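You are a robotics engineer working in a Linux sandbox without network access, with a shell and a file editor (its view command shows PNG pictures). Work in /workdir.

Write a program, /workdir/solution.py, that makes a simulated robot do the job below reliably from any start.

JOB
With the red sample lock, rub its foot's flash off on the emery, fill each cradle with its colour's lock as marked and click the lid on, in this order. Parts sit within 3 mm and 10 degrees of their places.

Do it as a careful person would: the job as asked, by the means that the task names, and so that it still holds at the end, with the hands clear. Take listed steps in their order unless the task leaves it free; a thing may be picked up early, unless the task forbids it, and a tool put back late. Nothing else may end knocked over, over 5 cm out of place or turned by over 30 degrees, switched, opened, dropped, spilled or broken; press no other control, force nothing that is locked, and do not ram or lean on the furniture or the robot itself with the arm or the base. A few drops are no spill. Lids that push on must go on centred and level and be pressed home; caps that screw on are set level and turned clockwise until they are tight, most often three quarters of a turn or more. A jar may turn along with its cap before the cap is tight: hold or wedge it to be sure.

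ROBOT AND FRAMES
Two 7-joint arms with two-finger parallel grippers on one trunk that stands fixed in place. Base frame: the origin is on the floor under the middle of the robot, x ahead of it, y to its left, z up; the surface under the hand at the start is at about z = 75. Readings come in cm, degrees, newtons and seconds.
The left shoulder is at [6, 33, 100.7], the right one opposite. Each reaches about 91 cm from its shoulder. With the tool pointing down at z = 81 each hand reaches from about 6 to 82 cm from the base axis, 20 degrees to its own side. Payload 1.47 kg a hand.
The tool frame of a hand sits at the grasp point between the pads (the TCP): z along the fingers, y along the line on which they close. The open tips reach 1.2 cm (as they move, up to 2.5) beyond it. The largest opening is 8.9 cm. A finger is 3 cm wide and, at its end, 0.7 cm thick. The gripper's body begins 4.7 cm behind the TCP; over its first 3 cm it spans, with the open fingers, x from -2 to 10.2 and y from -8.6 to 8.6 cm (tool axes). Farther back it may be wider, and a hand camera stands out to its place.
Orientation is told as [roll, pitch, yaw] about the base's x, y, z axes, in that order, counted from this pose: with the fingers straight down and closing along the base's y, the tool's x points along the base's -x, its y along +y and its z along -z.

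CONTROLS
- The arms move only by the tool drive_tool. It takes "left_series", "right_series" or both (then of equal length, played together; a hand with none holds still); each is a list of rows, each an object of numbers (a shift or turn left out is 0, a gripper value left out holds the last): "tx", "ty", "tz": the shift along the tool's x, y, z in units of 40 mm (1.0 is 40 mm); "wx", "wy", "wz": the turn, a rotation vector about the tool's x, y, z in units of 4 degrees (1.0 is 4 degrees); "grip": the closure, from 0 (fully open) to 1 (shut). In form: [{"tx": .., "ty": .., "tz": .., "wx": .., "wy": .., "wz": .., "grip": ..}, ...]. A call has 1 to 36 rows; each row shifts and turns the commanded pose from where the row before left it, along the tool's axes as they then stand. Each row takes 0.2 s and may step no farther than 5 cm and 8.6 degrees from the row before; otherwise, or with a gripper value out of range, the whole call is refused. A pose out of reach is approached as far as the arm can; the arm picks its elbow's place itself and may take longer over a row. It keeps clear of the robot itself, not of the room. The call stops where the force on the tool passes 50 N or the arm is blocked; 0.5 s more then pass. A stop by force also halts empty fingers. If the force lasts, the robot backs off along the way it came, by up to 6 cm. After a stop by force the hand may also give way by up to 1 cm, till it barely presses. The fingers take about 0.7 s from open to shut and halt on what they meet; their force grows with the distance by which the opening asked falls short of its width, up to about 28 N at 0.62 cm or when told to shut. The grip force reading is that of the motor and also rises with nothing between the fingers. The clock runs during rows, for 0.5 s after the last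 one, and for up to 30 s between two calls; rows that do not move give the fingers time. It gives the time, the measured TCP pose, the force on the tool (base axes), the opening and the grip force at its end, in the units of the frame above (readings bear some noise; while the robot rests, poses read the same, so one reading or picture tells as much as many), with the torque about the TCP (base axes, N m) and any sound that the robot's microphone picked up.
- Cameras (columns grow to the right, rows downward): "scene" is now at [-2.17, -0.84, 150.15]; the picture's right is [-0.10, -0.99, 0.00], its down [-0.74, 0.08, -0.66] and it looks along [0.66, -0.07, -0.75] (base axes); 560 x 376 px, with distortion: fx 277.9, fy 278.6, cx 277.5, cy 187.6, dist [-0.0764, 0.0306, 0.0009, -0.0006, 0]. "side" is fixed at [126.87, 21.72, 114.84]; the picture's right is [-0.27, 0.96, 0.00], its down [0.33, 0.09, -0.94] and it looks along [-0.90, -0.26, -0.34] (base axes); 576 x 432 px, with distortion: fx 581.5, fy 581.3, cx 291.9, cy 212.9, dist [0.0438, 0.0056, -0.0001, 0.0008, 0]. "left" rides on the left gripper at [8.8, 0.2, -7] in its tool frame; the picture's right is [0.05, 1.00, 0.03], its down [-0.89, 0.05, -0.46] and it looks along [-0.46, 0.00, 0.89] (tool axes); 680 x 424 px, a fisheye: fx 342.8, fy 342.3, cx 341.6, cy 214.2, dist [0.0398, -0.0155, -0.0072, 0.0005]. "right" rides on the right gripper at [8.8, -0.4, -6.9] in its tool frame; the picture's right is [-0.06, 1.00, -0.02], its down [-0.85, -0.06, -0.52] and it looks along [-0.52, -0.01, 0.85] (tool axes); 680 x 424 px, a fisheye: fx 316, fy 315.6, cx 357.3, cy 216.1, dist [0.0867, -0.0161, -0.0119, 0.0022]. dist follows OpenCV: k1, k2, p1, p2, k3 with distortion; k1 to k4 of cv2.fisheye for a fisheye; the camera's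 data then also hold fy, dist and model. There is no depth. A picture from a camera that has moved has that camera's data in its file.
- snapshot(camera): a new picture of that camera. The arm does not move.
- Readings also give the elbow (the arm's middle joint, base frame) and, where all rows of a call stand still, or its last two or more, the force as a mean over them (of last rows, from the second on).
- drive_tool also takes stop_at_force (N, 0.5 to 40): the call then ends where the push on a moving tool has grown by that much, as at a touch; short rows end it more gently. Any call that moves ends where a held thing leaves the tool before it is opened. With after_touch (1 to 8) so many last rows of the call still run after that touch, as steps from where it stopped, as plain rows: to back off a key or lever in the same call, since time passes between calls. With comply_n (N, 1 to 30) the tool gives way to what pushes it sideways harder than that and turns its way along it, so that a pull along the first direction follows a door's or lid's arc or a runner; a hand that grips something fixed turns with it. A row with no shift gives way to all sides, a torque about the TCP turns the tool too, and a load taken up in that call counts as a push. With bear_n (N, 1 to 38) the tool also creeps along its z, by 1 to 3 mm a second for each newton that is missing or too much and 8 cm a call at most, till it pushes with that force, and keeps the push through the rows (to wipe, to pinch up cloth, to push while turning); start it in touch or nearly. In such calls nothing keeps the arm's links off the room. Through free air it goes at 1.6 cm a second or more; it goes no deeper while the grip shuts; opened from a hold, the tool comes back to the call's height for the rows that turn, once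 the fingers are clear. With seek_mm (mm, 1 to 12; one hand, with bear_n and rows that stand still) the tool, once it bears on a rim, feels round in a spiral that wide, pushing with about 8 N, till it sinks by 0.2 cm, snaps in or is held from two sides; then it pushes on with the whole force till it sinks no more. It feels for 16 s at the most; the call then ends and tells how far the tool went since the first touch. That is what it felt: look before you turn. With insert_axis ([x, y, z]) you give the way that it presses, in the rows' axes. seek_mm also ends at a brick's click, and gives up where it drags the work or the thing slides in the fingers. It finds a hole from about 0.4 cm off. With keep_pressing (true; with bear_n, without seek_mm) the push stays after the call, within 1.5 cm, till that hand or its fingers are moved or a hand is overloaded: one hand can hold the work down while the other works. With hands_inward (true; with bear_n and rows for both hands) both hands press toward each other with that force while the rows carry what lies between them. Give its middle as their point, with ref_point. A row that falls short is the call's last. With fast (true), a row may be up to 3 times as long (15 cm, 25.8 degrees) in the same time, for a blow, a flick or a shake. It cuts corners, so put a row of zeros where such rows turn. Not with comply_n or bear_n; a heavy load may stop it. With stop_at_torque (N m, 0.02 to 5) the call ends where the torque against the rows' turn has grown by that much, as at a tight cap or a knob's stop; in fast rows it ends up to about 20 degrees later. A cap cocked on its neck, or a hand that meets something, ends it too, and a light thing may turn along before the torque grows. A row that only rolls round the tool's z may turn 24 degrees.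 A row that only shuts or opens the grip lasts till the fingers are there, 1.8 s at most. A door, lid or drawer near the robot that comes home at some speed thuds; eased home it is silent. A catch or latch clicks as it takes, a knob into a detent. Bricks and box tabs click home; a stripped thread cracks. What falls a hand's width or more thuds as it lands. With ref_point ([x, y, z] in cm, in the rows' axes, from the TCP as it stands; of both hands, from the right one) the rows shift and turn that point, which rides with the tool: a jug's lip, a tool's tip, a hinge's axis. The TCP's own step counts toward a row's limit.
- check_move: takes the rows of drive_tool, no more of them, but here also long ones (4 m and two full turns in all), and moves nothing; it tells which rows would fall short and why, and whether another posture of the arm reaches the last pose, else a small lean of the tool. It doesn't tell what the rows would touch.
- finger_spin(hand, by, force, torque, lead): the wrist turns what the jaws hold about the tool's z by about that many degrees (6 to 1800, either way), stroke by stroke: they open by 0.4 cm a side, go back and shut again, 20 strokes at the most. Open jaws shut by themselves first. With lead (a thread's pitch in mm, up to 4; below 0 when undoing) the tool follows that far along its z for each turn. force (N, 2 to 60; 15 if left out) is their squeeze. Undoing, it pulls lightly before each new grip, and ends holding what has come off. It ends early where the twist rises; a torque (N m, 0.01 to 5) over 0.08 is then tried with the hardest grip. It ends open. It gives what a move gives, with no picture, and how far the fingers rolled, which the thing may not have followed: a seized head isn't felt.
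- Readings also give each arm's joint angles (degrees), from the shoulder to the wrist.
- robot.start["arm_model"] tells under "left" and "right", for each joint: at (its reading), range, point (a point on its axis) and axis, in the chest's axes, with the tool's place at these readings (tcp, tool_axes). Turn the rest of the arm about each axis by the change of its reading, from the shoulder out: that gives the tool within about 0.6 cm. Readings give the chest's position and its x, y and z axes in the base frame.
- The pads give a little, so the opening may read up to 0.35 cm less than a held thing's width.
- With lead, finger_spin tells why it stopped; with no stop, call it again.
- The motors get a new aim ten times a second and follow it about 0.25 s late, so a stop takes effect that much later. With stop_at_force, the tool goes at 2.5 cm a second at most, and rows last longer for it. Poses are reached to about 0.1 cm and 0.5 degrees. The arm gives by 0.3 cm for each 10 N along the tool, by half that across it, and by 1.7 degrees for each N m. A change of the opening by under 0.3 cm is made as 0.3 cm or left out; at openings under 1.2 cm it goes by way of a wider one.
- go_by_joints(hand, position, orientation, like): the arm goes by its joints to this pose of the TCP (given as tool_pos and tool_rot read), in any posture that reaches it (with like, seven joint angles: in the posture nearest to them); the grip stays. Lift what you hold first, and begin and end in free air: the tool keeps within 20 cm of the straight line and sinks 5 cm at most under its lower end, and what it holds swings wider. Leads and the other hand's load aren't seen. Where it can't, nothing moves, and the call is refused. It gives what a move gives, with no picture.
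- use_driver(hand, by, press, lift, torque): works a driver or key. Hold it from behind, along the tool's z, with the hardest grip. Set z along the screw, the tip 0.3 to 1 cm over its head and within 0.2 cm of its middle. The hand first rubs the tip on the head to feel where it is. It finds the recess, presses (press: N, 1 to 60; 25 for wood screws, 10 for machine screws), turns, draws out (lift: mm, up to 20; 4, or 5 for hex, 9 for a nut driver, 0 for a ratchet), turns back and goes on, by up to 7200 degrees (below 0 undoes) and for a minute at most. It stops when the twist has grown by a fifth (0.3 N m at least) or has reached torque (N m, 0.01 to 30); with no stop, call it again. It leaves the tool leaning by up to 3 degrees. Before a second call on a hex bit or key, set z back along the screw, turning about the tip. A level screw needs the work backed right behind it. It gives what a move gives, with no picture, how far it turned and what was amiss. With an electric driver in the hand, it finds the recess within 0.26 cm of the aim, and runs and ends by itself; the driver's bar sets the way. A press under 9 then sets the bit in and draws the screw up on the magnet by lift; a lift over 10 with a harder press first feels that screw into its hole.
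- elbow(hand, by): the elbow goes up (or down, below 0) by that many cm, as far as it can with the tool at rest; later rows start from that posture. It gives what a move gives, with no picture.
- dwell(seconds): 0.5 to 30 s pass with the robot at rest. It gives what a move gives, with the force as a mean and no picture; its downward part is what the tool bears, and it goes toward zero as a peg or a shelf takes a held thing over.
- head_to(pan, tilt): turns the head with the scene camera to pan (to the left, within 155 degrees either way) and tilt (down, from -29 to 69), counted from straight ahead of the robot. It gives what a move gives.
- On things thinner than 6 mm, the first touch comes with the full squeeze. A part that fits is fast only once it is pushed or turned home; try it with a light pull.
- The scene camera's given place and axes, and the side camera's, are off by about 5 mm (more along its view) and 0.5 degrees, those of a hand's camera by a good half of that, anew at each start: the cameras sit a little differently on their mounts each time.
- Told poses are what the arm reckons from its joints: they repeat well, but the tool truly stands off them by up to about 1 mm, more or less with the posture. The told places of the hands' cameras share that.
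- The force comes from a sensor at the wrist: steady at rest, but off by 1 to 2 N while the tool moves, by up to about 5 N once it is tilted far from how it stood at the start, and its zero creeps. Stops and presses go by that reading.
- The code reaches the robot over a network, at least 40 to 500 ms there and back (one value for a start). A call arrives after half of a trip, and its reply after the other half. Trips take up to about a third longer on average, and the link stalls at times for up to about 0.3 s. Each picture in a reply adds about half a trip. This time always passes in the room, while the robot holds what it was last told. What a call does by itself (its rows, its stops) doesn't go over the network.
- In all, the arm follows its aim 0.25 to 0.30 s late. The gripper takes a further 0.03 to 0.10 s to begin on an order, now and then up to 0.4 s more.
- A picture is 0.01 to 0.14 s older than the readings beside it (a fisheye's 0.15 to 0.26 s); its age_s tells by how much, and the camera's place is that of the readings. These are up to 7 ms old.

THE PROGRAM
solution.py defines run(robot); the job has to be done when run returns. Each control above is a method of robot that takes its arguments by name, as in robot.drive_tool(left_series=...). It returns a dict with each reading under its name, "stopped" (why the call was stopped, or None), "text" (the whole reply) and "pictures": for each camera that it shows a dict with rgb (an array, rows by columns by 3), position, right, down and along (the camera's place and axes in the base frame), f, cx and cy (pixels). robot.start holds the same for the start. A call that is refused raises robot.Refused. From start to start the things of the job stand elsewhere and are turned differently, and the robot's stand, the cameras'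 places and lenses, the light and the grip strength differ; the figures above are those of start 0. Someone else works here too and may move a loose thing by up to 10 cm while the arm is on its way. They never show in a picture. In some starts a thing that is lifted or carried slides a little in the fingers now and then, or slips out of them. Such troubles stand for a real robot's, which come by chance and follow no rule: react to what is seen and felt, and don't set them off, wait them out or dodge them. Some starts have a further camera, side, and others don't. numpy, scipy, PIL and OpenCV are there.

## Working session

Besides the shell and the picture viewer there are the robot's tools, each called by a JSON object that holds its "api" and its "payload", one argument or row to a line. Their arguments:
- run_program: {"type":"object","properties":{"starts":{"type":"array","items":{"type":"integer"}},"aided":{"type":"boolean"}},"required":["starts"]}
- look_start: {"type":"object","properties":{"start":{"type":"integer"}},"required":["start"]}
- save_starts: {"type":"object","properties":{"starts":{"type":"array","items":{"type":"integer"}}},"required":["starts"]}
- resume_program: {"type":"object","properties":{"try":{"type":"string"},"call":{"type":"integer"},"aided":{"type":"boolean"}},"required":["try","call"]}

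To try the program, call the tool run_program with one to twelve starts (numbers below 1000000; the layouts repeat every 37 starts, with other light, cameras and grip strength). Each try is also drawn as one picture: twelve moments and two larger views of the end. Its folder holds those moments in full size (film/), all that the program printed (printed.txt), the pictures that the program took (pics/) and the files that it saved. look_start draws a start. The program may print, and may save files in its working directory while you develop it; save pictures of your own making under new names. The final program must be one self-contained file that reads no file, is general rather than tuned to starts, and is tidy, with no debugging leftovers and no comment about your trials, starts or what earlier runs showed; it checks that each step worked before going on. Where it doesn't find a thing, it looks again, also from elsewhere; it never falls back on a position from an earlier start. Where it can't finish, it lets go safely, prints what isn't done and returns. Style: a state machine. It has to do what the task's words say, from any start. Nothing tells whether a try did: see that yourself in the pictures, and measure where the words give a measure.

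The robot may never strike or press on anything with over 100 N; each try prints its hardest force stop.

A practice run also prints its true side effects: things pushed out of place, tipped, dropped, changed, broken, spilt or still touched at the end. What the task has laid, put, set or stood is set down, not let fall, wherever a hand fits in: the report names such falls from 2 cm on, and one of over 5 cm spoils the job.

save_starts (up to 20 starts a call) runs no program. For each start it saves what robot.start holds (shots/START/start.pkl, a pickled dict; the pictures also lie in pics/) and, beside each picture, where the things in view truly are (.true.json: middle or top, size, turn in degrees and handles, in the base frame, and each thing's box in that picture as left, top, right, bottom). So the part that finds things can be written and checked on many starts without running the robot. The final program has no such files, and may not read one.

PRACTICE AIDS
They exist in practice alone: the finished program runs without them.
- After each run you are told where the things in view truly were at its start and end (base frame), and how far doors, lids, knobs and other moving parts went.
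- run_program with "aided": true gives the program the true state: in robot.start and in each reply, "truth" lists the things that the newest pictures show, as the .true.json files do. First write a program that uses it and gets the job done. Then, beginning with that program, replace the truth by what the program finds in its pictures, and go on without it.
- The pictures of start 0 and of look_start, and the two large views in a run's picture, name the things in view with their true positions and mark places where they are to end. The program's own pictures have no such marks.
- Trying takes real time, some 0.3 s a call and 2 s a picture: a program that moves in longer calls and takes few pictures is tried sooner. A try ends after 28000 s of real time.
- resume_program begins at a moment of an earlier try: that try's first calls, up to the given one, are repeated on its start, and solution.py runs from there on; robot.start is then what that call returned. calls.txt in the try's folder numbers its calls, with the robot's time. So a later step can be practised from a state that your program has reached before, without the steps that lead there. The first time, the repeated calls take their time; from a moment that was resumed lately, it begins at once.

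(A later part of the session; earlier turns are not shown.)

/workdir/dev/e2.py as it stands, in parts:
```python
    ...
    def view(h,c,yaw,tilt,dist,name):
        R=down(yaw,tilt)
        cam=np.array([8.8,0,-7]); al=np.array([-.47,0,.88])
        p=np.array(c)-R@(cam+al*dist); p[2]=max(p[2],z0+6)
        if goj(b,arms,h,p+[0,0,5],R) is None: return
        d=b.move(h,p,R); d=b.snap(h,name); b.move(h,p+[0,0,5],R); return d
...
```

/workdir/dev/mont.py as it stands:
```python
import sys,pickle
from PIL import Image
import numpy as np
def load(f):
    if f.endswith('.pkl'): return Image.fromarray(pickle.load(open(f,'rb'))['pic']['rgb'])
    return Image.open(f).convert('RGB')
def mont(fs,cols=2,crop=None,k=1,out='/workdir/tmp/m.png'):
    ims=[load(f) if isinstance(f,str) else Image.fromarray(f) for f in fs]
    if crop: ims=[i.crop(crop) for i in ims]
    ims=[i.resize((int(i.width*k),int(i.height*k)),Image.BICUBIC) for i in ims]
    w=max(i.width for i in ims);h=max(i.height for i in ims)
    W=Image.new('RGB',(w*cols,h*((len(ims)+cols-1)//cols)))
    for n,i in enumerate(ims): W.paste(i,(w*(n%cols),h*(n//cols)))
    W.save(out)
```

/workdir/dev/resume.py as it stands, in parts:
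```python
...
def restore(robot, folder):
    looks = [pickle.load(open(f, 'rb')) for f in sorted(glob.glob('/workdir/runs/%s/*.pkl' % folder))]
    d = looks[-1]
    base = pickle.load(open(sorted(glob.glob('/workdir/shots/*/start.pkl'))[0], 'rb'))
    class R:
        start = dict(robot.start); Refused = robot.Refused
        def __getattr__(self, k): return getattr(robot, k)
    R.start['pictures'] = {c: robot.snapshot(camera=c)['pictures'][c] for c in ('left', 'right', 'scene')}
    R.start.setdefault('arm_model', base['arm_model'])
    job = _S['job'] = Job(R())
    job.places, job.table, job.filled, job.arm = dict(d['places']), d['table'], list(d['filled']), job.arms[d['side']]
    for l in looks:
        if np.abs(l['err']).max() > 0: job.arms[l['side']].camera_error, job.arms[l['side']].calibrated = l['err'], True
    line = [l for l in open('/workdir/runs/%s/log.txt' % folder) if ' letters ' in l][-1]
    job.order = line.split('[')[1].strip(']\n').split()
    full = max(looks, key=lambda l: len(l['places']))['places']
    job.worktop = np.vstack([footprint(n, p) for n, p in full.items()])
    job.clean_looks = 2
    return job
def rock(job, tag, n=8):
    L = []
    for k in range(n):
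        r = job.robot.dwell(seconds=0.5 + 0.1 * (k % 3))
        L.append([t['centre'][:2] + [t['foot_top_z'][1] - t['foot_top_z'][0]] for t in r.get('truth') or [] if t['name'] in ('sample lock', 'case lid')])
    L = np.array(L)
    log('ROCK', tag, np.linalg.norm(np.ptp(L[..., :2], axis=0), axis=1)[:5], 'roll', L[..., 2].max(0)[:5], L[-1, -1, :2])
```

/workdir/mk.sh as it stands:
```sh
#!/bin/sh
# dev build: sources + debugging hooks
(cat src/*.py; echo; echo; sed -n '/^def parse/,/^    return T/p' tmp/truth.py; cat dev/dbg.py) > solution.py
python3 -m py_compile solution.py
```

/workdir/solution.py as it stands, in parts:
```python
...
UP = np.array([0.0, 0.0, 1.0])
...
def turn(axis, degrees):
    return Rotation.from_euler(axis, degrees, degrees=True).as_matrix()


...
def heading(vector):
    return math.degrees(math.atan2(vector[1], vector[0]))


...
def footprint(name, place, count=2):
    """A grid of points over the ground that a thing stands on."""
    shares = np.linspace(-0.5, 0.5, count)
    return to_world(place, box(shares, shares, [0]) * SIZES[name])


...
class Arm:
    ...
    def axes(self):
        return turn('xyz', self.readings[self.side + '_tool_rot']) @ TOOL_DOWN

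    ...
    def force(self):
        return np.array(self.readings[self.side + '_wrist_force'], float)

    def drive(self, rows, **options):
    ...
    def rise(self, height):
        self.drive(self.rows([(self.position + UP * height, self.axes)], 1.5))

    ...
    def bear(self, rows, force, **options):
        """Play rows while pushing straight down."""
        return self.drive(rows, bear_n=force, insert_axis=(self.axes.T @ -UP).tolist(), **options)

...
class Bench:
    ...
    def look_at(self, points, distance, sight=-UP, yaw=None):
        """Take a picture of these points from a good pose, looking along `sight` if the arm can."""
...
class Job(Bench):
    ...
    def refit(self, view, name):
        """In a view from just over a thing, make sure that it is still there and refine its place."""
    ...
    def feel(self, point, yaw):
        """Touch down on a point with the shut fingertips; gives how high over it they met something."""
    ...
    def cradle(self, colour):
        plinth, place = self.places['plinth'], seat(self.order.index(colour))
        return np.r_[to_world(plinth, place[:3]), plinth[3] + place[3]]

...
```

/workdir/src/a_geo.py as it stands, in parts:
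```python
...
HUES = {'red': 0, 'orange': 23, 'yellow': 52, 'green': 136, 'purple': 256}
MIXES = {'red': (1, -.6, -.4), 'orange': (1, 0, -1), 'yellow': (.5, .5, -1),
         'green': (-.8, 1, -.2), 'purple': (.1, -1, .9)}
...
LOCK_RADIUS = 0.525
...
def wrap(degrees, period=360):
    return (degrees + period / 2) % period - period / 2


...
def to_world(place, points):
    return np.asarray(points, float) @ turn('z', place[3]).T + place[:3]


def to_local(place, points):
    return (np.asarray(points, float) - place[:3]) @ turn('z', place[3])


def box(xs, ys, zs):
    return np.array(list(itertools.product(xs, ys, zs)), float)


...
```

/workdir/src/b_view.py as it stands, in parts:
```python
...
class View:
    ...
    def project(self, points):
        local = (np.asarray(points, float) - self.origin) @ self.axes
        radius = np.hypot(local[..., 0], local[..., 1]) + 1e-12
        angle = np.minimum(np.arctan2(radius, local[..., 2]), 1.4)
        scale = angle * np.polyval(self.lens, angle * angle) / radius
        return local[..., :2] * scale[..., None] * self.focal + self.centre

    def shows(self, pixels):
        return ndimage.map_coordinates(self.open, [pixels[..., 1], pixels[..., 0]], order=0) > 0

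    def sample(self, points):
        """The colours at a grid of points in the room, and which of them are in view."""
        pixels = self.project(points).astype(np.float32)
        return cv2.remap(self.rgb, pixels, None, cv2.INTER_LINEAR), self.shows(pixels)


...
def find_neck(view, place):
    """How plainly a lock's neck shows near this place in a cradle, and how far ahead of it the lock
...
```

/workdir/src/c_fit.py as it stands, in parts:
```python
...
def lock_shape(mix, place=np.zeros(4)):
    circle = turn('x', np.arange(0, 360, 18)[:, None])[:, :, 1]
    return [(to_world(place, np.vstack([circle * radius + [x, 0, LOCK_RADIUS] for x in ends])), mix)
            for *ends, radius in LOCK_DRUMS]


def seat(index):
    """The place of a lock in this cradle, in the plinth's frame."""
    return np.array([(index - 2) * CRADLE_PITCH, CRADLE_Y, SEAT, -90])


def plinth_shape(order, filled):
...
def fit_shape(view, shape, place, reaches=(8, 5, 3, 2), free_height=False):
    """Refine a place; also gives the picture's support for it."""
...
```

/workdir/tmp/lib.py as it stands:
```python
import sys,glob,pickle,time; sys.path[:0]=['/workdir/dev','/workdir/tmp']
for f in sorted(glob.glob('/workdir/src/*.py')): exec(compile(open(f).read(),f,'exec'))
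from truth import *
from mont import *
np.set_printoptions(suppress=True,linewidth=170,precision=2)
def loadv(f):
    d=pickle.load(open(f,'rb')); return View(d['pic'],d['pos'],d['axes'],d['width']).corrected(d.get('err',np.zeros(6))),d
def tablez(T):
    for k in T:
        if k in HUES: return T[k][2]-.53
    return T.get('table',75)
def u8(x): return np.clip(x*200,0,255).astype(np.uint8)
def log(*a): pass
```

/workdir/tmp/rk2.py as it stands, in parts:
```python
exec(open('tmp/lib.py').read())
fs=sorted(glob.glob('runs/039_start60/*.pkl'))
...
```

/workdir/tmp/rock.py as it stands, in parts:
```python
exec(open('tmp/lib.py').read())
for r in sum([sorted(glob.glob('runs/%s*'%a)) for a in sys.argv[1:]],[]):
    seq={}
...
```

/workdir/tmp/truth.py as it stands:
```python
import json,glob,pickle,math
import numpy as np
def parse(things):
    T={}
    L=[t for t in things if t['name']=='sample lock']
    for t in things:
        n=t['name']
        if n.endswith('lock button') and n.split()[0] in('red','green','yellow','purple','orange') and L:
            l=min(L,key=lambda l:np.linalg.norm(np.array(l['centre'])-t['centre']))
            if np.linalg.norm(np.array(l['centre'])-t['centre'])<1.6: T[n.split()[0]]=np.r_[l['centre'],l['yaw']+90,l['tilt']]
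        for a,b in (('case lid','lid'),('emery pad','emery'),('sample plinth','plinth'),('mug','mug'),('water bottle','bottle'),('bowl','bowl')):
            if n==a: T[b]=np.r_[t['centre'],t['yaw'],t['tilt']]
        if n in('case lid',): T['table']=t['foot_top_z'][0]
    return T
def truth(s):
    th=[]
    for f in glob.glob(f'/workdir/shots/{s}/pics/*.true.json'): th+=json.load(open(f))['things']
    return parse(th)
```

View /workdir/tmp/m.png

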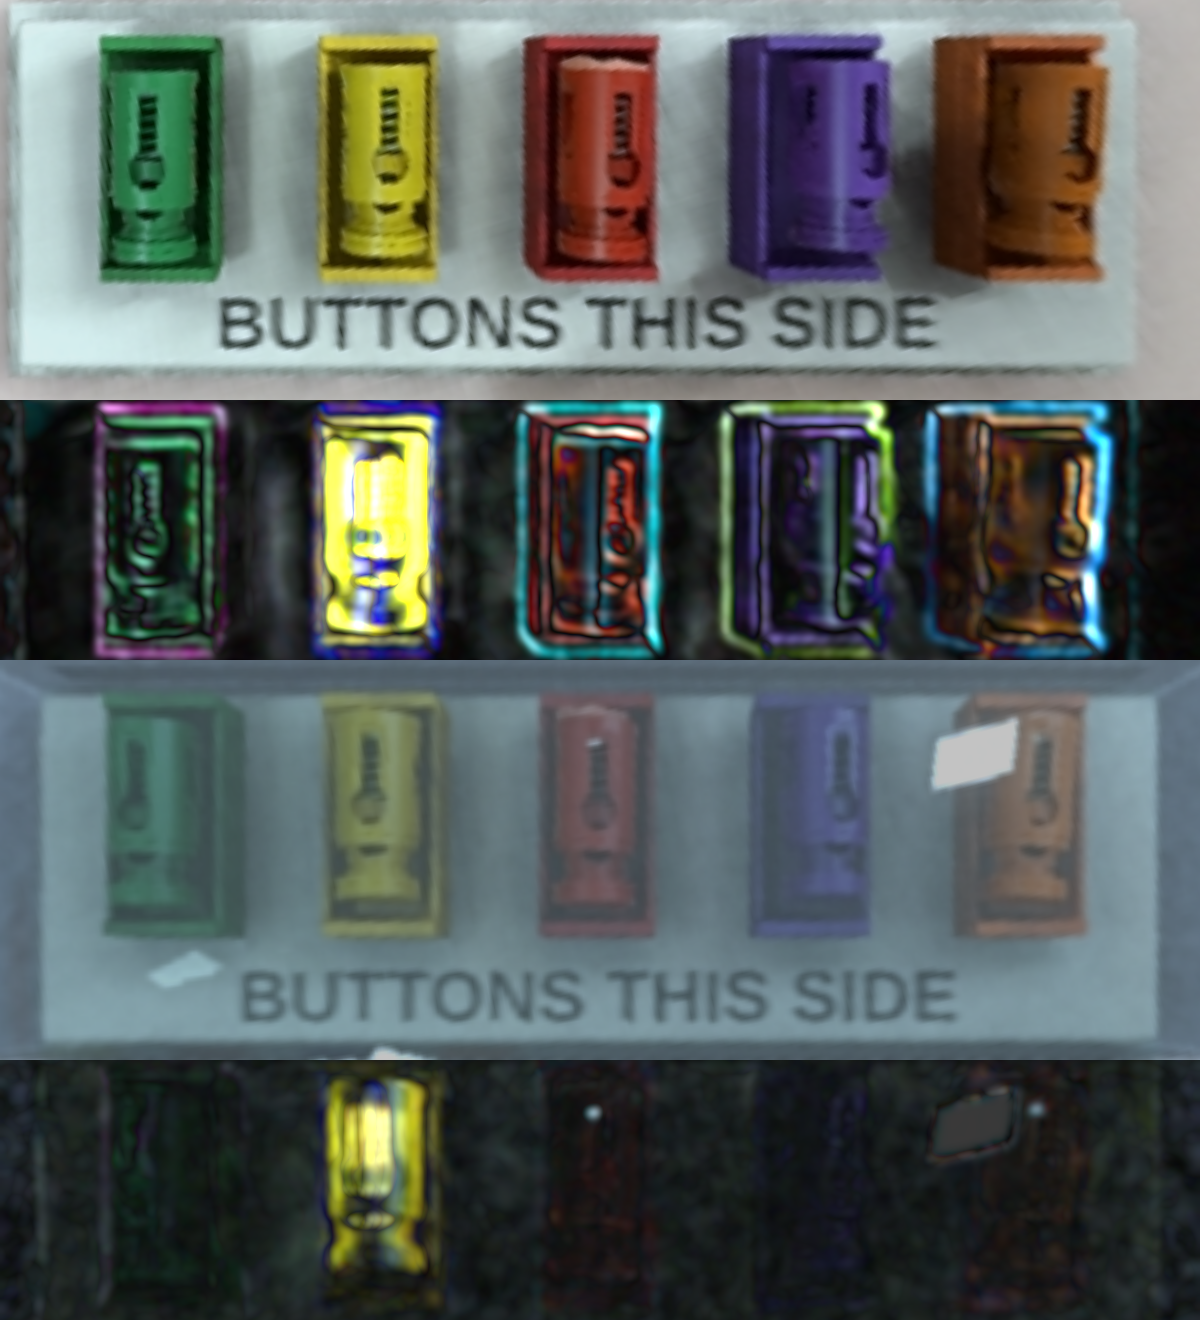

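```bash
cd /workdir && cat > tmp/roll.py <<'EOF'
exec(open('tmp/lib.py').read())
def slot(view, place):
    th=np.arange(-75,76,1.5); xs=np.arange(-0.75,-0.1,0.04)
    eye=to_local(place,view.origin); va=np.degrees(np.arctan2(eye[1],eye[2]-.525))
    X,T=np.meshgrid(xs,np.radians(th))
    rgb,_=view.sample(to_world(place,np.dstack([X,.51*np.sin(T),.525+.51*np.cos(T)])))
    p=np.log(np.ptp(rgb,axis=2).mean(1)+.02); p=ndimage.gaussian_filter1d(p,3)
    r=np.minimum(p[:-26],p[26:])-p[13:-13]; r[np.abs(th[13:-13]-va)>50]=-9
    return th[13:-13][r.argmax()], r.max(), va
def aside(view, place):
    xs, ys = np.meshgrid(np.arange(-0.6, 1.85, 0.03), np.arange(-0.8, 0.81, 0.02))
    rgb, seen = view.sample(to_world(place, np.dstack([xs, ys, np.full_like(xs, LOCK_RADIUS)])))
    shade = np.log(rgb.max(2) + 0.1); _,ahead=find_neck(view,place); x=xs-ahead
    g=ndimage.gaussian_filter1d(shade,1.5,axis=0,order=1); best=[]
    for a in np.arange(-.2,.201,.02):
        y=ys-a; s=0
        for zone,r in ((np.abs(x-.69)<.14,.39),(np.abs(x+.3)<.6,.525)):
            s+=g[zone&(np.abs(y+r)<.015)].mean()-g[zone&(np.abs(y-r)<.015)].mean()
        best.append((s,a))
    return max(best)[1],ahead
if __name__=='__main__':
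  ims=[]
  for r in sum([sorted(glob.glob('runs/%s*'%a)) for a in sys.argv[1:]],[]):
    order=[l for l in open(r+'/log.txt') if ' letters ' in l][-1].split('[')[1].strip(']\n').split()
    tab={};seat_={}
    for f in sorted(glob.glob(r+'/*.pkl')):
        if 'take-fill' in f or 'locate-take' in f:
            v,d=loadv(f)
            for c in HUES:
                if c in d['places'] and 'take-fill' in f and np.linalg.norm(d['places'][c][:2]-(d['pos']+d['axes'][:,2]*2.5)[:2])<1.6:
                    pl,s=fit_shape(v,lock_shape(MIXES[c]),d['places'][c]); tab[c]=slot(v,pl)[0]
        elif 'review' in f or 'fill-' in f:
            v,d=loadv(f)
            if not d['filled'] or 'plinth' not in d['places']: continue
            P=None
            for c in d['filled']:
                s=seat(order.index(c)); P0=d['places']['plinth']; eye=to_local(np.r_[to_world(P0,s[:3]),P0[3]-90],v.origin)
                q=abs(eye[1]/eye[2])+.3*abs(eye[0]/eye[2])
                if q<seat_.get(c,[.45])[0] and v.shows(v.project(to_world(P0,s[:3]+box([0],(-1.2,1.2),[1])))).all():
                    if P is None: P,_=fit_shape(v,plinth_shape(order,d['filled']),P0,free_height=True)
                    pl=np.r_[to_world(P,s[:3]),P[3]-90]; a,ah=aside(v,pl)
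                    xs,ys=np.meshgrid(np.arange(-.85,.85,.025),np.arange(-1.6,1.6,.025))
                    im=u8(v.sample(to_world(pl,np.dstack([ys,xs,np.full_like(xs,.525)])))[0]*1.2)
                    pl[:3]=to_world(pl,[ah,a,0]); seat_[c]=(q,slot(v,pl)[0],a,im)
    print(r[5:].replace('_start',' '),' | '.join('%s %3.0f>%3.0f %+.2f'%(c[0],tab.get(c,np.nan),*seat_.get(c,[0,np.nan,np.nan])[1:3]) for c in HUES))
    for c in seat_:
        im=seat_[c][3].copy(); cv2.putText(im,'%.0f'%seat_[c][1],(2,12),0,.45,(255,255,255),1); ims.append(im)
  mont(ims,cols=18)
EOF
python3 tmp/roll.py 035 038
```

```text
035 48 r  -2> 12 +0.08 | o  -2> -6 -0.02 | y  -3>  4 +0.10 | g   3>-16 -0.14 | p   2>-16 -0.10
035 50 r   0>  9 +0.06 | o   0> -4 -0.10 | y   0>-15 -0.06 | g  -3> -6 +0.02 | p   0> -2 -0.06
035 51 r   2>  3 +0.10 | o   4> 18 +0.12 | y   2> -2 -0.06 | g   2>nan +nan | p   2>-14 -0.08
035 52 r   0>  8 -0.12 | o   2>nan +nan | y   2> -2 -0.02 | g   0> 10 +0.12 | p   3>  3 +0.02
035 54 r   2> -4 -0.04 | o  -2>  3 -0.08 | y  -3>  0 -0.00 | g  -2>  6 +0.06 | p   0>  0 -0.02
035 55 r   0> -2 +0.02 | o   2> -4 -0.08 | y   3>  4 +0.08 | g   3>  2 +0.10 | p   2> -2 -0.10
035 56 r   2>-20 -0.10 | o   3>  0 +0.10 | y  -3>  3 -0.06 | g   6>  6 +0.04 | p  -3> -2 -0.04
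035 58 r   3>  2 -0.04 | o   3>  3 +0.10 | y   2>-14 -0.10 | g   3>  2 +0.10 | p   0> 22 +0.12
035 59 r   0> -2 -0.04 | o   0>nan +nan | y  -2> -2 -0.02 | g   2> 15 -0.00 | p   3> -2 -0.00
035 60 r  -2> -2 +0.12 | o   0> 10 +0.14 | y   2>  3 +0.02 | g   0> -2 +0.10 | p   6>-28 -0.12
035 61 r   4> 20 +0.06 | o   0> -6 -0.10 | y  -4>  3 +0.06 | g   4>-14 -0.02 | p   2>  0 +0.02
035 86 r   2> -3 -0.04 | o  -2>nan +nan | y   3>  9 +0.06 | g  -2> -2 +0.04 | p   2>  6 -0.00
038 48 r  -3>-38 +0.02 | o  -2> -3 +0.04 | y  -3>  2 +0.02 | g  -3> -2 +0.10 | p   2> -3 -0.06
038 60 r   0> 10 -0.02 | o   3>-20 -0.08 | y  -2> 12 +0.12 | g   2>  2 -0.02 | p   6> 26 +0.04
038 74 r  -3>  0 -0.00 | o  -2>  0 +0.06 | y  -3>  2 -0.06 | g   2> 18 +0.16 | p  -6>  2 +0.06
038 75 r   3> -4 -0.02 | o  -2> -3 -0.06 | y   2>  3 +0.04 | g   2>nan +nan | p   0> -2 +0.02
038 76 r  -2>  4 +0.12 | o   0> -2 -0.00 | y   2>  2 -0.04 | g   3>nan +nan | p   3> -4 +0.02
038 77 r   0> -3 -0.06 | o  -2> -3 -0.04 | y   6> -3 +0.02 | g  -2> -3 +0.06 | p   3>  0 -0.00
038 78 r   6> -3 -0.02 | o   2>  0 -0.04 | y   0>  0 -0.08 | g   3> -8 +0.02 | p   0>  0 -0.00
038 79 r   4>  3 -0.04 | o   3> -2 -0.04 | y   2> -3 -0.00 | g  -2>  9 +0.04 | p  -3> -3 -0.00
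038 80 r   3>  0 +0.10 | o   4> -8 -0.02 | y   2>  2 -0.06 | g   3> -3 +0.02 | p  -3> -4 -0.02
038 81 r   0> -4 -0.08 | o   0>-21 -0.12 | y   0>  0 -0.02 | g   2>  0 +0.12 | p   0> -2 +0.06
038 85 r   0>  0 -0.04 | o   0> -4 -0.02 | y   0> -9 -0.00 | g   4>  4 +0.02 | p   4> -2 -0.02
038 97 r   2>-16 -0.12 | o   4>  0 +0.08 | y   0> 10 +0.06 | g  -2>  3 -0.00 | p  -2>-26 -0.06
```

View /workdir/tmp/m.png

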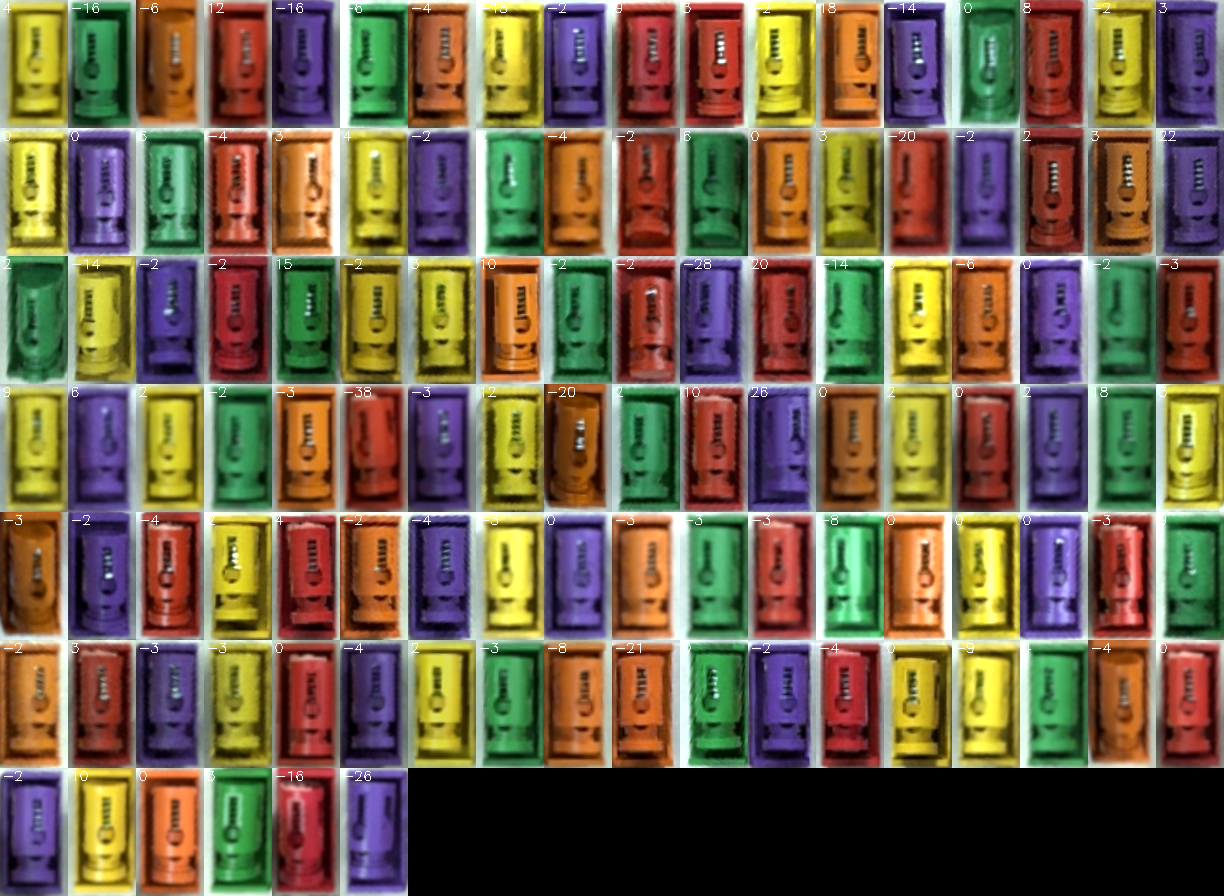

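```bash
cd /workdir && python3 tmp/roll.py 035 038 > tmp/rolls.txt; cat > tmp/roll2.py <<'EOF'
exec(open('tmp/lib.py').read())
import re
rows=[]
for l in open('tmp/rolls.txt'):
    a,b=l.split()[:2]; r='runs/%s_start%s'%(a,b)
    R={m[0]:(float(m[1]),float(m[2])) for m in re.findall(r'([roygp]) +\S+> *(\S+) (\S+)',l[6:])}
    order=[l for l in open(r+'/log.txt') if ' letters ' in l][-1].split('[')[1].strip(']\n').split()
    for ln in open(r+'/log.txt'):
        if ln.split()[1]=='look':
            n=int(ln.split()[0][1:]); d=pickle.load(open(glob.glob(r+'/%03d_*.pkl'%n)[0],'rb')); d2=pickle.load(open(glob.glob(r+'/%03d_*.pkl'%(n+1))[0],'rb'))
            c,off,gr=d['held']; ax=d['axes']@gr.T; p=d['pos']-ax@off
            s=seat(order.index(c)); P=d['places']['plinth']; cr=np.r_[to_world(P,s[:3]),P[3]-90]
            bel=to_local(cr,p+ax[:,2]*.525)[1]
            T,T2=d['truth'],d2['truth']
            if c not in T or 'plinth' not in T2 or c not in T2: continue
            crT=np.r_[to_world(np.r_[T2['plinth'][:3],P[3]],s[:3]),P[3]-90]
            rows.append((int(a),int(b),list(HUES).index(c),*R[c[0]],bel,to_local(crT,T[c][:3])[1],to_local(crT,T2[c][:3])[1],wrap(T[c][3]-cr[3]),wrap(T2[c][3]-cr[3]),to_local(crT,T2[c][:3])[0]+.34,T[c][2]-T2[c][2],np.degrees(np.arcsin(gr[2,0]))))
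rows=np.array(rows); rows=rows[~np.isnan(rows[:,3])]
big=np.abs(rows[:,3])>11
print('run start col roll aside | believed true_before true_after yaw_b yaw_a ahead drop tilt')
print(rows[big]); print(len(rows),'rms big',np.sqrt((rows[big]**2).mean(0))[3:],'\nrms rest',np.sqrt((rows[~big]**2).mean(0))[3:])
EOF
python3 tmp/roll2.py
```

```text
run start col roll aside | believed true_before true_after yaw_b yaw_a ahead drop tilt
[[ 35.    48.     3.   -16.    -0.14   0.03   0.01  -0.07  -0.36  -0.36   0.06   0.3   12.  ]
 [ 35.    48.     0.    12.     0.08   0.03  -0.04   0.13  -0.37  -0.37   0.03   0.3   12.  ]
 [ 35.    48.     4.   -16.    -0.1    0.03   0.07  -0.12   0.7   -0.3   -0.07   0.5   12.  ]
 [ 35.    50.     2.   -15.    -0.06   0.02  -0.01  -0.16   0.29   0.29   0.05   0.6    0.  ]
 [ 35.    51.     1.    18.     0.12   0.01   0.03   0.11   0.29   0.29  -0.06   0.6    0.  ]
 [ 35.    51.     4.   -14.    -0.08   0.03  -0.05  -0.11   0.22   2.22  -0.03   0.4   12.  ]
 [ 35.    56.     0.   -20.    -0.1    0.1    0.09  -0.11   0.19   0.19  -0.08   0.5   12.  ]
 [ 35.    58.     4.    22.     0.12  -0.07  -0.08   0.12  -0.29  -0.29   0.01   0.6    0.  ]
 [ 35.    58.     2.   -14.    -0.1    0.06   0.01  -0.19   0.17   0.17  -0.     0.5    0.  ]
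 [ 35.    59.     3.    15.    -0.     0.    -0.05   0.     0.1   -0.9   -0.05   0.5    0.  ]
 [ 35.    60.     4.   -28.    -0.12   0.06   0.1   -0.06   0.26  -1.74  -0.02   0.4   12.  ]
 [ 35.    61.     0.    20.     0.06   0.02  -0.03   0.06  -0.09   0.91   0.05   0.5    0.  ]
 [ 35.    61.     3.   -14.    -0.02   0.07   0.1   -0.07  -0.27  -0.27  -0.05   0.2   12.  ]
 [ 38.    48.     0.   -38.     0.02   0.11   0.21   0.02   0.53   3.53  -0.14   0.4   12.  ]
 [ 38.    60.     2.    12.     0.12   0.01   0.    -0.06  -0.87   0.13   0.03   0.4   12.  ]
 [ 38.    60.     1.   -20.    -0.08  -0.02  -0.08  -0.02  -0.77  -3.77  -0.05   0.3   12.  ]
 [ 38.    60.     4.    26.     0.04   0.02  -0.03   0.13   0.19   0.19  -0.08   0.3   12.  ]
 [ 38.    74.     3.    18.     0.16   0.03   0.     0.17   0.12   0.12  -0.01   0.3   32.  ]
 [ 38.    81.     1.   -21.    -0.12   0.02   0.01  -0.13   0.6   -0.4    0.01   0.4  -12.  ]
 [ 38.    97.     0.   -16.    -0.12  -0.     0.02  -0.11  -0.52   0.48   0.02   0.4   12.  ]
 [ 38.    97.     4.   -26.    -0.06  -0.01   0.03  -0.1    0.51  -2.49  -0.12   0.4   12.  ]]
114 rms big [20.06  0.1   0.05  0.07  0.11  0.43  1.44  0.06  0.43 12.03] 
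rms rest [ 4.19  0.06  0.05  0.09  0.08  0.37  0.72  0.06  0.45 12.08]
```

```bash
cd /workdir && ./mk.sh && cat dev/resume.py >> solution.py && cat >> solution.py <<'EOF'
def where(job, tag):
    r = job.robot.dwell(seconds=1)
    L = [t for t in r['truth'] if t['name'] == 'sample lock']
    log(tag, *['%s %+.2f h%.1f |' % (c[0], to_local(job.cradle(c), t['centre'])[1], t['foot_top_z'][1] - t['foot_top_z'][0]) for c, t in zip(('red', 'green', 'yellow', 'purple', 'orange'), L)])
def nudge(job, c, by):
    cr, arm = job.cradle(c), job.arm
    h = job.feel(to_world(cr, [-0.3, -by / 2, 2 * LOCK_RADIUS]), cr[3])
    log('touch', c, h, arm.force, arm.axes[:, 2], wrap(heading(arm.axes[:, 0]) - cr[3], 180))
    where(job, 'touched')
    if by: arm.drive(arm.rows([(arm.position + turn('z', cr[3])[:, 1] * by, arm.axes)], 0.05))
    log('force', arm.force)
    where(job, 'rolled %.2f' % by)
    arm.drive(arm.rows([(arm.position + UP * 0.4, arm.axes)], 0.07))
    arm.rise(3)
    where(job, 'lifted')
    rock(job, 'after', 5)
    job.look_at(footprint(c, cr), 12)
def run(robot):
    job = restore(robot, '038_start60')
    where(job, 'first')
    nudge(job, 'yellow', 0)
    nudge(job, 'purple', -0.15)
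    nudge(job, 'purple', -0.15)
    nudge(job, 'green', 0.1)
    nudge(job, 'green', 0.2)
    nudge(job, 'green', -0.4)
EOF
python3 -m py_compile solution.py
```

```text
(no output)
```

{"api": "resume_program", "payload": {
  "try": "038_start60",
  "call": 265,
  "aided": true
}}

```text
start 60: the program ran to its end; ended at 648 s after 106 calls; force stops 0; side effects: none; picture: runs/040_start60/film.png
truly, at the start (base frame, cm): sample lock middle [72.5, 23.4, 74.8], turned -46.0 degrees; sample lock middle [57.4, -3.0, 74.8], turned -92.0 degrees; sample lock middle [59.6, 12.5, 74.8], turned 160.0 degrees; sample lock middle [74.2, 15.4, 74.8], turned -132.0 degrees; sample lock middle [64.1, 9.8, 74.8], turned -16.0 degrees; case lid middle [55.2, -15.0, 75.6], turned -71.0 degrees; mug middle [50.1, -32.6, 78.9], turned -175.0 degrees; green lock button middle [58.5, -3.0, 74.8], slid to -0.0 (shut 0.0, open 0.4); lid middle [61.7, -44.6, 95.2], turned 67.0 degrees; yellow lock button middle [59.2, 11.5, 74.8], slid to -0.0 (shut 0.0, open 0.4); bowl middle [65.8, -33.8, 76.6], turned 18.0 degrees; orange lock button middle [64.4, 10.9, 74.8], slid to -0.0 (shut 0.0, open 0.4); water bottle middle [61.7, -44.6, 84.9], turned 67.0 degrees; sample plinth middle [72.2, 3.5, 75.2], turned -109.0 degrees
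truly, at the end (base frame, cm): sample lock middle [73.1, 3.2, 76.2], turned 70.0 degrees; sample lock middle [74.9, 8.5, 76.2], turned 71.0 degrees; sample lock middle [74.0, 5.8, 76.2], turned 71.0 degrees; sample lock middle [72.2, 0.5, 76.2], turned 71.0 degrees; sample lock middle [71.3, -2.1, 76.2], turned 67.0 degrees; case lid middle [55.2, -15.0, 75.6], turned -71.0 degrees; green lock button middle [73.8, 8.9, 76.2], slid to -0.0 (shut 0.0, open 0.4); yellow lock button middle [73.0, 6.2, 76.2], slid to -0.0 (shut 0.0, open 0.4); red lock button middle [72.0, 3.6, 76.2], slid to -0.0 (shut 0.0, open 0.4); sample plinth middle [72.2, 3.5, 75.2], turned -109.0 degrees; purple lock button middle [71.2, 0.9, 76.2], slid to -0.0 (shut 0.0, open 0.4); orange lock button middle [70.2, -1.6, 76.2], slid to -0.0 (shut 0.0, open 0.4); emery pad middle [85.9, 15.7, 74.9], turned -123.0 degrees; springless cord lock middle [85.2, -0.2, 74.8], turned 22.0 degrees; cord lock button middle [86.2, 0.2, 74.8], slid to -0.0 (shut 0.0, open 0.4); cord lock button middle [84.1, -4.0, 74.8], slid to -0.0 (shut 0.0, open 0.4)
truly, parts that move: green lock button slides from 0 (shut) to 4 (open) mm: -0 at the start, -0 to -0 on the way, -0 at the end; yellow lock button slides from 0 (shut) to 4 (open) mm: -0 at the start, -0 to -0 on the way, -0 at the end; orange lock button slides from 0 (shut) to 4 (open) mm: -0 at the start, -0 to -0 on the way, -0 at the end; red lock button slides from 0 (shut) to 4 (open) mm: -0 at the start, -0 to -0 on the way, -0 at the end; purple lock button slides from 0 (shut) to 4 (open) mm: -0 at the start, -0 to -0 on the way, -0 at the end; cord lock button slides from 0 (shut) to 4 (open) mm: -0 at the start, -0 to -0 on the way, -0 at the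 end
```

```bash
cd /workdir && cat runs/040_start60/log.txt | sed 's/0\.00/0/g'; cat > tmp/rk3.py <<'EOF'
exec(open('tmp/lib.py').read())
xs,ys=np.meshgrid(np.arange(-7,7,.022),np.arange(2.4,-1.2,-.022))
ims=[]
for f in sorted(glob.glob('runs/%s*/*.pkl'%sys.argv[1])):
    v,d=loadv(f); pl=d['places']['plinth']
    ims.append(u8(v.sample(to_world(pl,np.dstack([xs,ys,np.full_like(xs,2.0)])))[0]))
mont(ims,cols=2)
EOF
python3 tmp/rk3.py 040
```

```text
#-1 first r +0.11 h1.2 | g +0.08 h1.0 | y +0.22 h1.2 | p +0.21 h1.4 | o +0.07 h1.0 |
#-1 touch yellow -0.10 [-0.80 -0.20 0.80] [0.24 -0.08 -0.97] -0.11
#-1 touched r +0.07 h1.2 | g +0.08 h1.0 | y +0.12 h1.1 | p +0.21 h1.4 | o +0.07 h1.0 |
#-1 force [-0.80 -0.20 0.80]
#-1 rolled 0 r +0.07 h1.2 | g +0.08 h1.0 | y +0.12 h1.1 | p +0.21 h1.4 | o +0.07 h1.0 |
#-1 lifted r +0.07 h1.2 | g +0.08 h1.0 | y +0.12 h1.1 | p +0.21 h1.4 | o +0.07 h1.0 |
#-1 ROCK after [0 0 0 0 0] roll [1.20 1.00 1.10 1.40 1.00] [55.20 -15.00]
#0 touch purple -0.09 [-0.40 0 1.00] [0.24 -0.09 -0.97] -0.01
#0 touched r +0.07 h1.2 | g +0.08 h1.0 | y +0.12 h1.1 | p +0.21 h1.3 | o +0.07 h1.0 |
#0 force [-0.40 -0.30 0]
#0 rolled -0.15 r +0.07 h1.2 | g +0.08 h1.0 | y +0.12 h1.1 | p +0.12 h1.1 | o +0.07 h1.0 |
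#0 lifted r +0.07 h1.2 | g +0.08 h1.0 | y +0.12 h1.1 | p +0.12 h1.1 | o +0.07 h1.0 |
#0 ROCK after [0 0 0 0 0] roll [1.20 1.00 1.10 1.10 1.00] [55.20 -15.00]
#1 touch purple -0.10 [-0.20 -0.10 0.50] [0.25 -0.08 -0.97] 0.09
#1 touched r +0.07 h1.2 | g +0.08 h1.0 | y +0.12 h1.1 | p +0.12 h1.1 | o +0.07 h1.0 |
#1 force [-0.10 0 0.30]
#1 rolled -0.15 r +0.07 h1.2 | g +0.08 h1.0 | y +0.12 h1.1 | p +0.12 h1.1 | o +0.07 h1.0 |
#1 lifted r +0.07 h1.2 | g +0.08 h1.0 | y +0.12 h1.1 | p +0.12 h1.1 | o +0.07 h1.0 |
#1 ROCK after [0 0 0 0 0] roll [1.20 1.00 1.10 1.10 1.00] [55.20 -15.00]
#2 touch green -0.07 [-0.30 0 1.10] [0.24 -0.09 -0.97] -0.11
#2 touched r +0.07 h1.2 | g +0.08 h1.1 | y +0.12 h1.0 | p +0.12 h1.0 | o +0.07 h1.0 |
#2 force [-0.40 -0.10 0.40]
#2 rolled 0.10 r +0.07 h1.2 | g +0.08 h1.1 | y +0.12 h1.0 | p +0.12 h1.0 | o +0.07 h1.0 |
#2 lifted r +0.07 h1.2 | g +0.08 h1.1 | y +0.12 h1.0 | p +0.12 h1.0 | o +0.07 h1.0 |
#2 ROCK after [0 0 0 0 0] roll [1.20 1.10 1.00 1.00 1.00] [55.20 -15.00]
#3 touch green -0.11 [-0.80 -0.30 0.90] [0.24 -0.08 -0.97] 0.09
#3 touched r +0.07 h1.2 | g +0.08 h1.1 | y +0.12 h1.0 | p +0.12 h1.0 | o +0.07 h1.0 |
#3 force [-0.60 -0.20 0.20]
#3 rolled 0.20 r +0.07 h1.2 | g +0.08 h1.1 | y +0.12 h1.0 | p +0.12 h1.0 | o +0.07 h1.0 |
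#3 lifted r +0.07 h1.2 | g +0.08 h1.1 | y +0.12 h1.0 | p +0.12 h1.0 | o +0.07 h1.0 |
#3 ROCK after [0 0 0 0 0] roll [1.20 1.10 1.00 1.00 1.00] [55.20 -15.00]
#4 touch green -0.08 [-0.40 -0.20 1.10] [0.24 -0.09 -0.97] 0.29
#4 touched r +0.07 h1.2 | g +0.08 h1.1 | y +0.12 h1.0 | p +0.12 h1.0 | o +0.07 h1.0 |
#4 force [-0.60 -0.10 -0.10]
#4 rolled -0.40 r +0.07 h1.2 | g +0.08 h1.1 | y +0.12 h1.0 | p +0.12 h1.0 | o +0.07 h1.0 |
#4 lifted r +0.07 h1.2 | g +0.08 h1.1 | y +0.12 h1.0 | p +0.12 h1.0 | o +0.07 h1.0 |
#4 ROCK after [0 0 0 0 0] roll [1.20 1.10 1.00 1.00 1.00] [55.20 -15.00]
```

View /workdir/tmp/m.png

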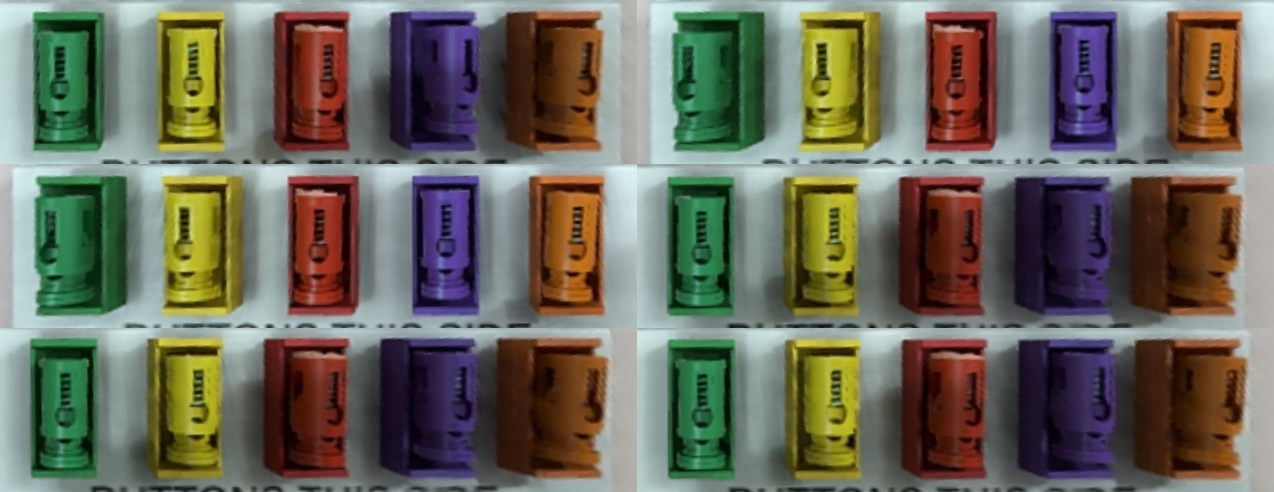

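```bash
cd /workdir && sed -n '/^def slot/,/^    return max(best)/p' tmp/roll.py >> dev/resume.py && cat >> dev/resume.py <<'EOF'
IDX = dict(red=0, green=1, yellow=2, purple=3, orange=4)
def state(job, c, n=1):
    out = []
    for k in range(n):
        t = [t for t in job.robot.dwell(seconds=0.5 + 0.1 * k)['truth'] if t['name'] == 'sample lock'][IDX[c]]
        out.append((to_local(job.cradle(c), t['centre'])[1], t['foot_top_z'][1] - t['foot_top_z'][0]))
    return '%+.2f h%.1f%s' % (*out[-1], ' ROCK' if np.ptp(out, axis=0)[0] > .02 else '')
def seen(job, c):
    v = job.look_at(footprint(c, job.cradle(c)), 12)
    job.refit(v, 'plinth')
    pl = job.cradle(c); a, ah = aside(v, pl); pl[:3] = to_world(pl, [ah, a, 0])
    return '%s roll %.0f aside %+.2f' % (state(job, c, 3), slot(v, pl)[0], a)
EOF
./mk.sh && cat dev/resume.py >> solution.py && cat >> solution.py <<'EOF'
def spoil(job, c, by):
    cr, arm = job.cradle(c), job.arm
    h = job.feel(to_world(cr, [-0.3, -by / 2, 2 * LOCK_RADIUS]), cr[3])
    arm.bear([{}] * 5 + arm.rows([(arm.position + turn('z', cr[3])[:, 1] * by, arm.axes)], 0.05), 3)
    s = state(job, c)
    arm.rise(3)
    log('SPOIL', c, by, 'touch', h, 'held', s, '->', seen(job, c))
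def wipe(job, c, a):
    cr, arm = job.cradle(c), job.arm
    h = job.feel(to_world(cr, [-0.3, 0, 2 * LOCK_RADIUS]), cr[3])
    out = [state(job, c), arm.force[2]]; p, ax = arm.position, arm.axes
    for k in (1, -1, 0):
        arm.drive(arm.rows([(p + turn('z', cr[3])[:, 1] * a * k, ax)], 0.06))
        out += ['|', state(job, c), arm.force[2]]
    arm.rise(3)
    log('  wipe', c, 'touch', h, *out, '->', seen(job, c))
def run(robot):
    job = restore(robot, '038_start60')
    for c in ('purple', 'red', 'orange'):
        log('first', c, seen(job, c)); wipe(job, c, 0.25)
    for c, by in (('green', .15), ('green', .25), ('green', -.35), ('green', .45), ('green', -.6), ('yellow', -.2), ('yellow', .3), ('yellow', -.4), ('yellow', .5)):
        spoil(job, c, by); wipe(job, c, 0.25)
EOF
python3 -m py_compile solution.py
```

```text
(no output)
```

{"api": "resume_program", "payload": {
  "try": "038_start60",
  "call": 265,
  "aided": true
}}

```text
start 60: the program ran to its end; ended at 1059 s after 332 calls; force stops 0; side effects: none; picture: runs/041_start60/film.png
truly, at the start (base frame, cm): sample lock middle [72.5, 23.4, 74.8], turned -46.0 degrees; sample lock middle [57.4, -3.0, 74.8], turned -92.0 degrees; sample lock middle [59.6, 12.5, 74.8], turned 160.0 degrees; sample lock middle [74.2, 15.4, 74.8], turned -132.0 degrees; sample lock middle [64.1, 9.8, 74.8], turned -16.0 degrees; case lid middle [55.2, -15.0, 75.6], turned -71.0 degrees; mug middle [50.1, -32.6, 78.9], turned -175.0 degrees; green lock button middle [58.5, -3.0, 74.8], slid to -0.0 (shut 0.0, open 0.4); lid middle [61.7, -44.6, 95.2], turned 67.0 degrees; yellow lock button middle [59.2, 11.5, 74.8], slid to -0.0 (shut 0.0, open 0.4); bowl middle [65.8, -33.8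, 76.6], turned 18.0 degrees; orange lock button middle [64.4, 10.9, 74.8], slid to -0.0 (shut 0.0, open 0.4); water bottle middle [61.7, -44.6, 84.9], turned 67.0 degrees; sample plinth middle [72.2, 3.5, 75.2], turned -109.0 degrees
truly, at the end (base frame, cm): sample lock middle [73.2, 3.2, 76.2], turned 70.0 degrees; sample lock middle [75.0, 8.3, 76.2], turned 71.0 degrees; sample lock middle [74.0, 5.7, 76.2], turned 71.0 degrees; sample lock middle [72.3, 0.5, 76.2], turned 70.0 degrees; sample lock middle [71.2, -2.1, 76.2], turned 68.0 degrees; case lid middle [55.2, -15.0, 75.6], turned -71.0 degrees; yellow lock button middle [73.0, 6.0, 76.2], slid to -0.0 (shut 0.0, open 0.4); green lock button middle [73.9, 8.7, 76.2], slid to -0.0 (shut 0.0, open 0.4); red lock button middle [72.1, 3.6, 76.2], slid to -0.0 (shut 0.0, open 0.4); sample plinth middle [72.3, 3.4, 75.2], turned -109.0 degrees; purple lock button middle [71.2, 0.9, 76.2], slid to -0.0 (shut 0.0, open 0.4); orange lock button middle [70.2, -1.7, 76.2], slid to -0.0 (shut 0.0, open 0.4); emery pad middle [85.9, 15.7, 74.9], turned -123.0 degrees; springless cord lock middle [85.2, -0.2, 74.8], turned 22.0 degrees; cord lock button middle [86.2, 0.2, 74.8], slid to -0.0 (shut 0.0, open 0.4); cord lock button middle [84.1, -4.0, 74.8], slid to -0.0 (shut 0.0, open 0.4)
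truly, parts that move: green lock button slides from 0 (shut) to 4 (open) mm: -0 at the start, -0 to -0 on the way, -0 at the end; yellow lock button slides from 0 (shut) to 4 (open) mm: -0 at the start, -0 to -0 on the way, -0 at the end; orange lock button slides from 0 (shut) to 4 (open) mm: -0 at the start, -0 to -0 on the way, -0 at the end; red lock button slides from 0 (shut) to 4 (open) mm: -0 at the start, -0 to -0 on the way, -0 at the end; purple lock button slides from 0 (shut) to 4 (open) mm: -0 at the start, -0 to -0 on the way, -0 at the end; cord lock button slides from 0 (shut) to 4 (open) mm: -0 at the start, -0 to -0 on the way, -0 at the end
```

```bash
cd /workdir && grep -v second runs/041_start60/log.txt | cut -d' ' -f2- | sed 's/0\.00/0/g'
```

```text
first purple +0.22 h1.4 roll 16 aside +0.12
  wipe purple touch 0.02 +0.22 h1.4 0.80 | +0.22 h1.4 0.30 | +0.03 h1.1 1.40 | +0.03 h1.1 0.80 -> +0.01 h1.1 roll -3 aside -0.04
first red +0.06 h1.2 roll 8 aside -0
  wipe red touch -0.10 +0.06 h1.1 0.80 | +0.06 h1.1 0.50 | +0.06 h1.1 0 | +0.06 h1.1 -0.20 -> +0.06 h1.1 roll -2 aside -0.06
first orange +0.07 h1.0 roll 0 aside -0.06
  wipe orange touch -0.09 +0.01 h1.1 1.20 | +0.01 h1.1 0.20 | +0.01 h1.1 0 | +0.01 h1.1 0.10 -> -0.02 h1.1 roll -2 aside -0.04
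SPOIL green 0.15 touch -0.04 held +0.17 h1.2 -> +0.15 h1.2 roll 9 aside +0.12
  wipe green touch -0.14 +0.15 h1.1 1.00 | +0.06 h1.1 0.30 | +0.06 h1.1 0.10 | +0.06 h1.1 0.30 -> +0.11 h1.1 roll -2 aside +0.02
SPOIL green 0.25 touch -0.06 held +0.30 h1.2 -> +0.20 h1.2 roll 9 aside +0.12
  wipe green touch -0.08 +0.16 h1.1 1.20 | +0.16 h1.1 -0.10 | +0.16 h1.1 -0.10 | +0.16 h1.1 -0.20 -> +0.15 h1.1 roll 2 aside +0.02
SPOIL green -0.35 touch -0.09 held +0.06 h1.3 -> -0.08 h1.4 roll -16 aside -0.14
  wipe green touch -0.02 -0.11 h1.4 0.70 | +0.15 h1.1 0 | +0.15 h1.1 -0.30 | +0.15 h1.1 -0.50 -> +0.19 h1.1 roll -2 aside +0.04
MOVED green [74.80 8.40 76.20 161.00 90] [75.00 8.60 76.20 161.00 90]
SPOIL green 0.45 touch -0.05 held +0.25 h1.2 -> -0.10 h1.4 roll -21 aside -0.12
  wipe green touch -0.05 -0.01 h1.4 0.80 | -0.01 h1.5 0.40 | -0.01 h1.5 -0.10 | -0.01 h1.5 -0.10 -> -0.02 h1.5 roll -32 aside -0.10
SPOIL green -0.60 touch -0.14 held -0.11 h1.4 -> +0.24 h1.5 roll -36 aside +0.12
  wipe green touch -0.07 +0.24 h1.5 1.00 | +0.24 h1.5 0 | +0.15 h1.5 -0.30 | +0.15 h1.5 -0.30 -> +0.14 h1.5 roll -27 aside +0.10
SPOIL yellow -0.20 touch -0.05 held +0.03 h1.2 -> -0.07 h1.2 ROCK roll 10 aside +0.10
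  wipe yellow touch -0.08 +0.06 h1.1 0.70 | +0.16 h1.1 0.60 | +0.16 h1.1 -0.20 | +0.06 h1.1 0.40 -> +0.08 h1.1 roll 2 aside -0
SPOIL yellow 0.30 touch -0.11 held +0.27 h1.2 -> +0.25 h1.2 roll 8 aside +0.12
  wipe yellow touch -0.07 +0.12 h1.1 0.50 | +0.12 h1.1 0 | +0.12 h1.1 -0.10 | +0.16 h1.1 -0.10 -> +0.15 h1.1 roll -2 aside +0.10
SPOIL yellow -0.40 touch -0.07 held -0.04 h1.4 -> -0.05 h1.4 roll -27 aside -0.08
  wipe yellow touch -0.08 -0.08 h1.4 0.40 | -0.08 h1.4 -0.20 | -0.08 h1.4 -0.20 | -0.05 h1.5 0.80 -> -0.05 h1.5 roll -28 aside -0.10
SPOIL yellow 0.50 touch -0.11 held +0.18 h1.1 -> +0.20 h1.1 roll 0 aside +0.12
  wipe yellow touch -0.04 +0.20 h1.1 0.90 | +0.20 h1.1 -0.40 | +0.20 h1.1 0 | +0.17 h1.1 0.40 -> +0.20 h1.1 roll 0 aside +0.12
```

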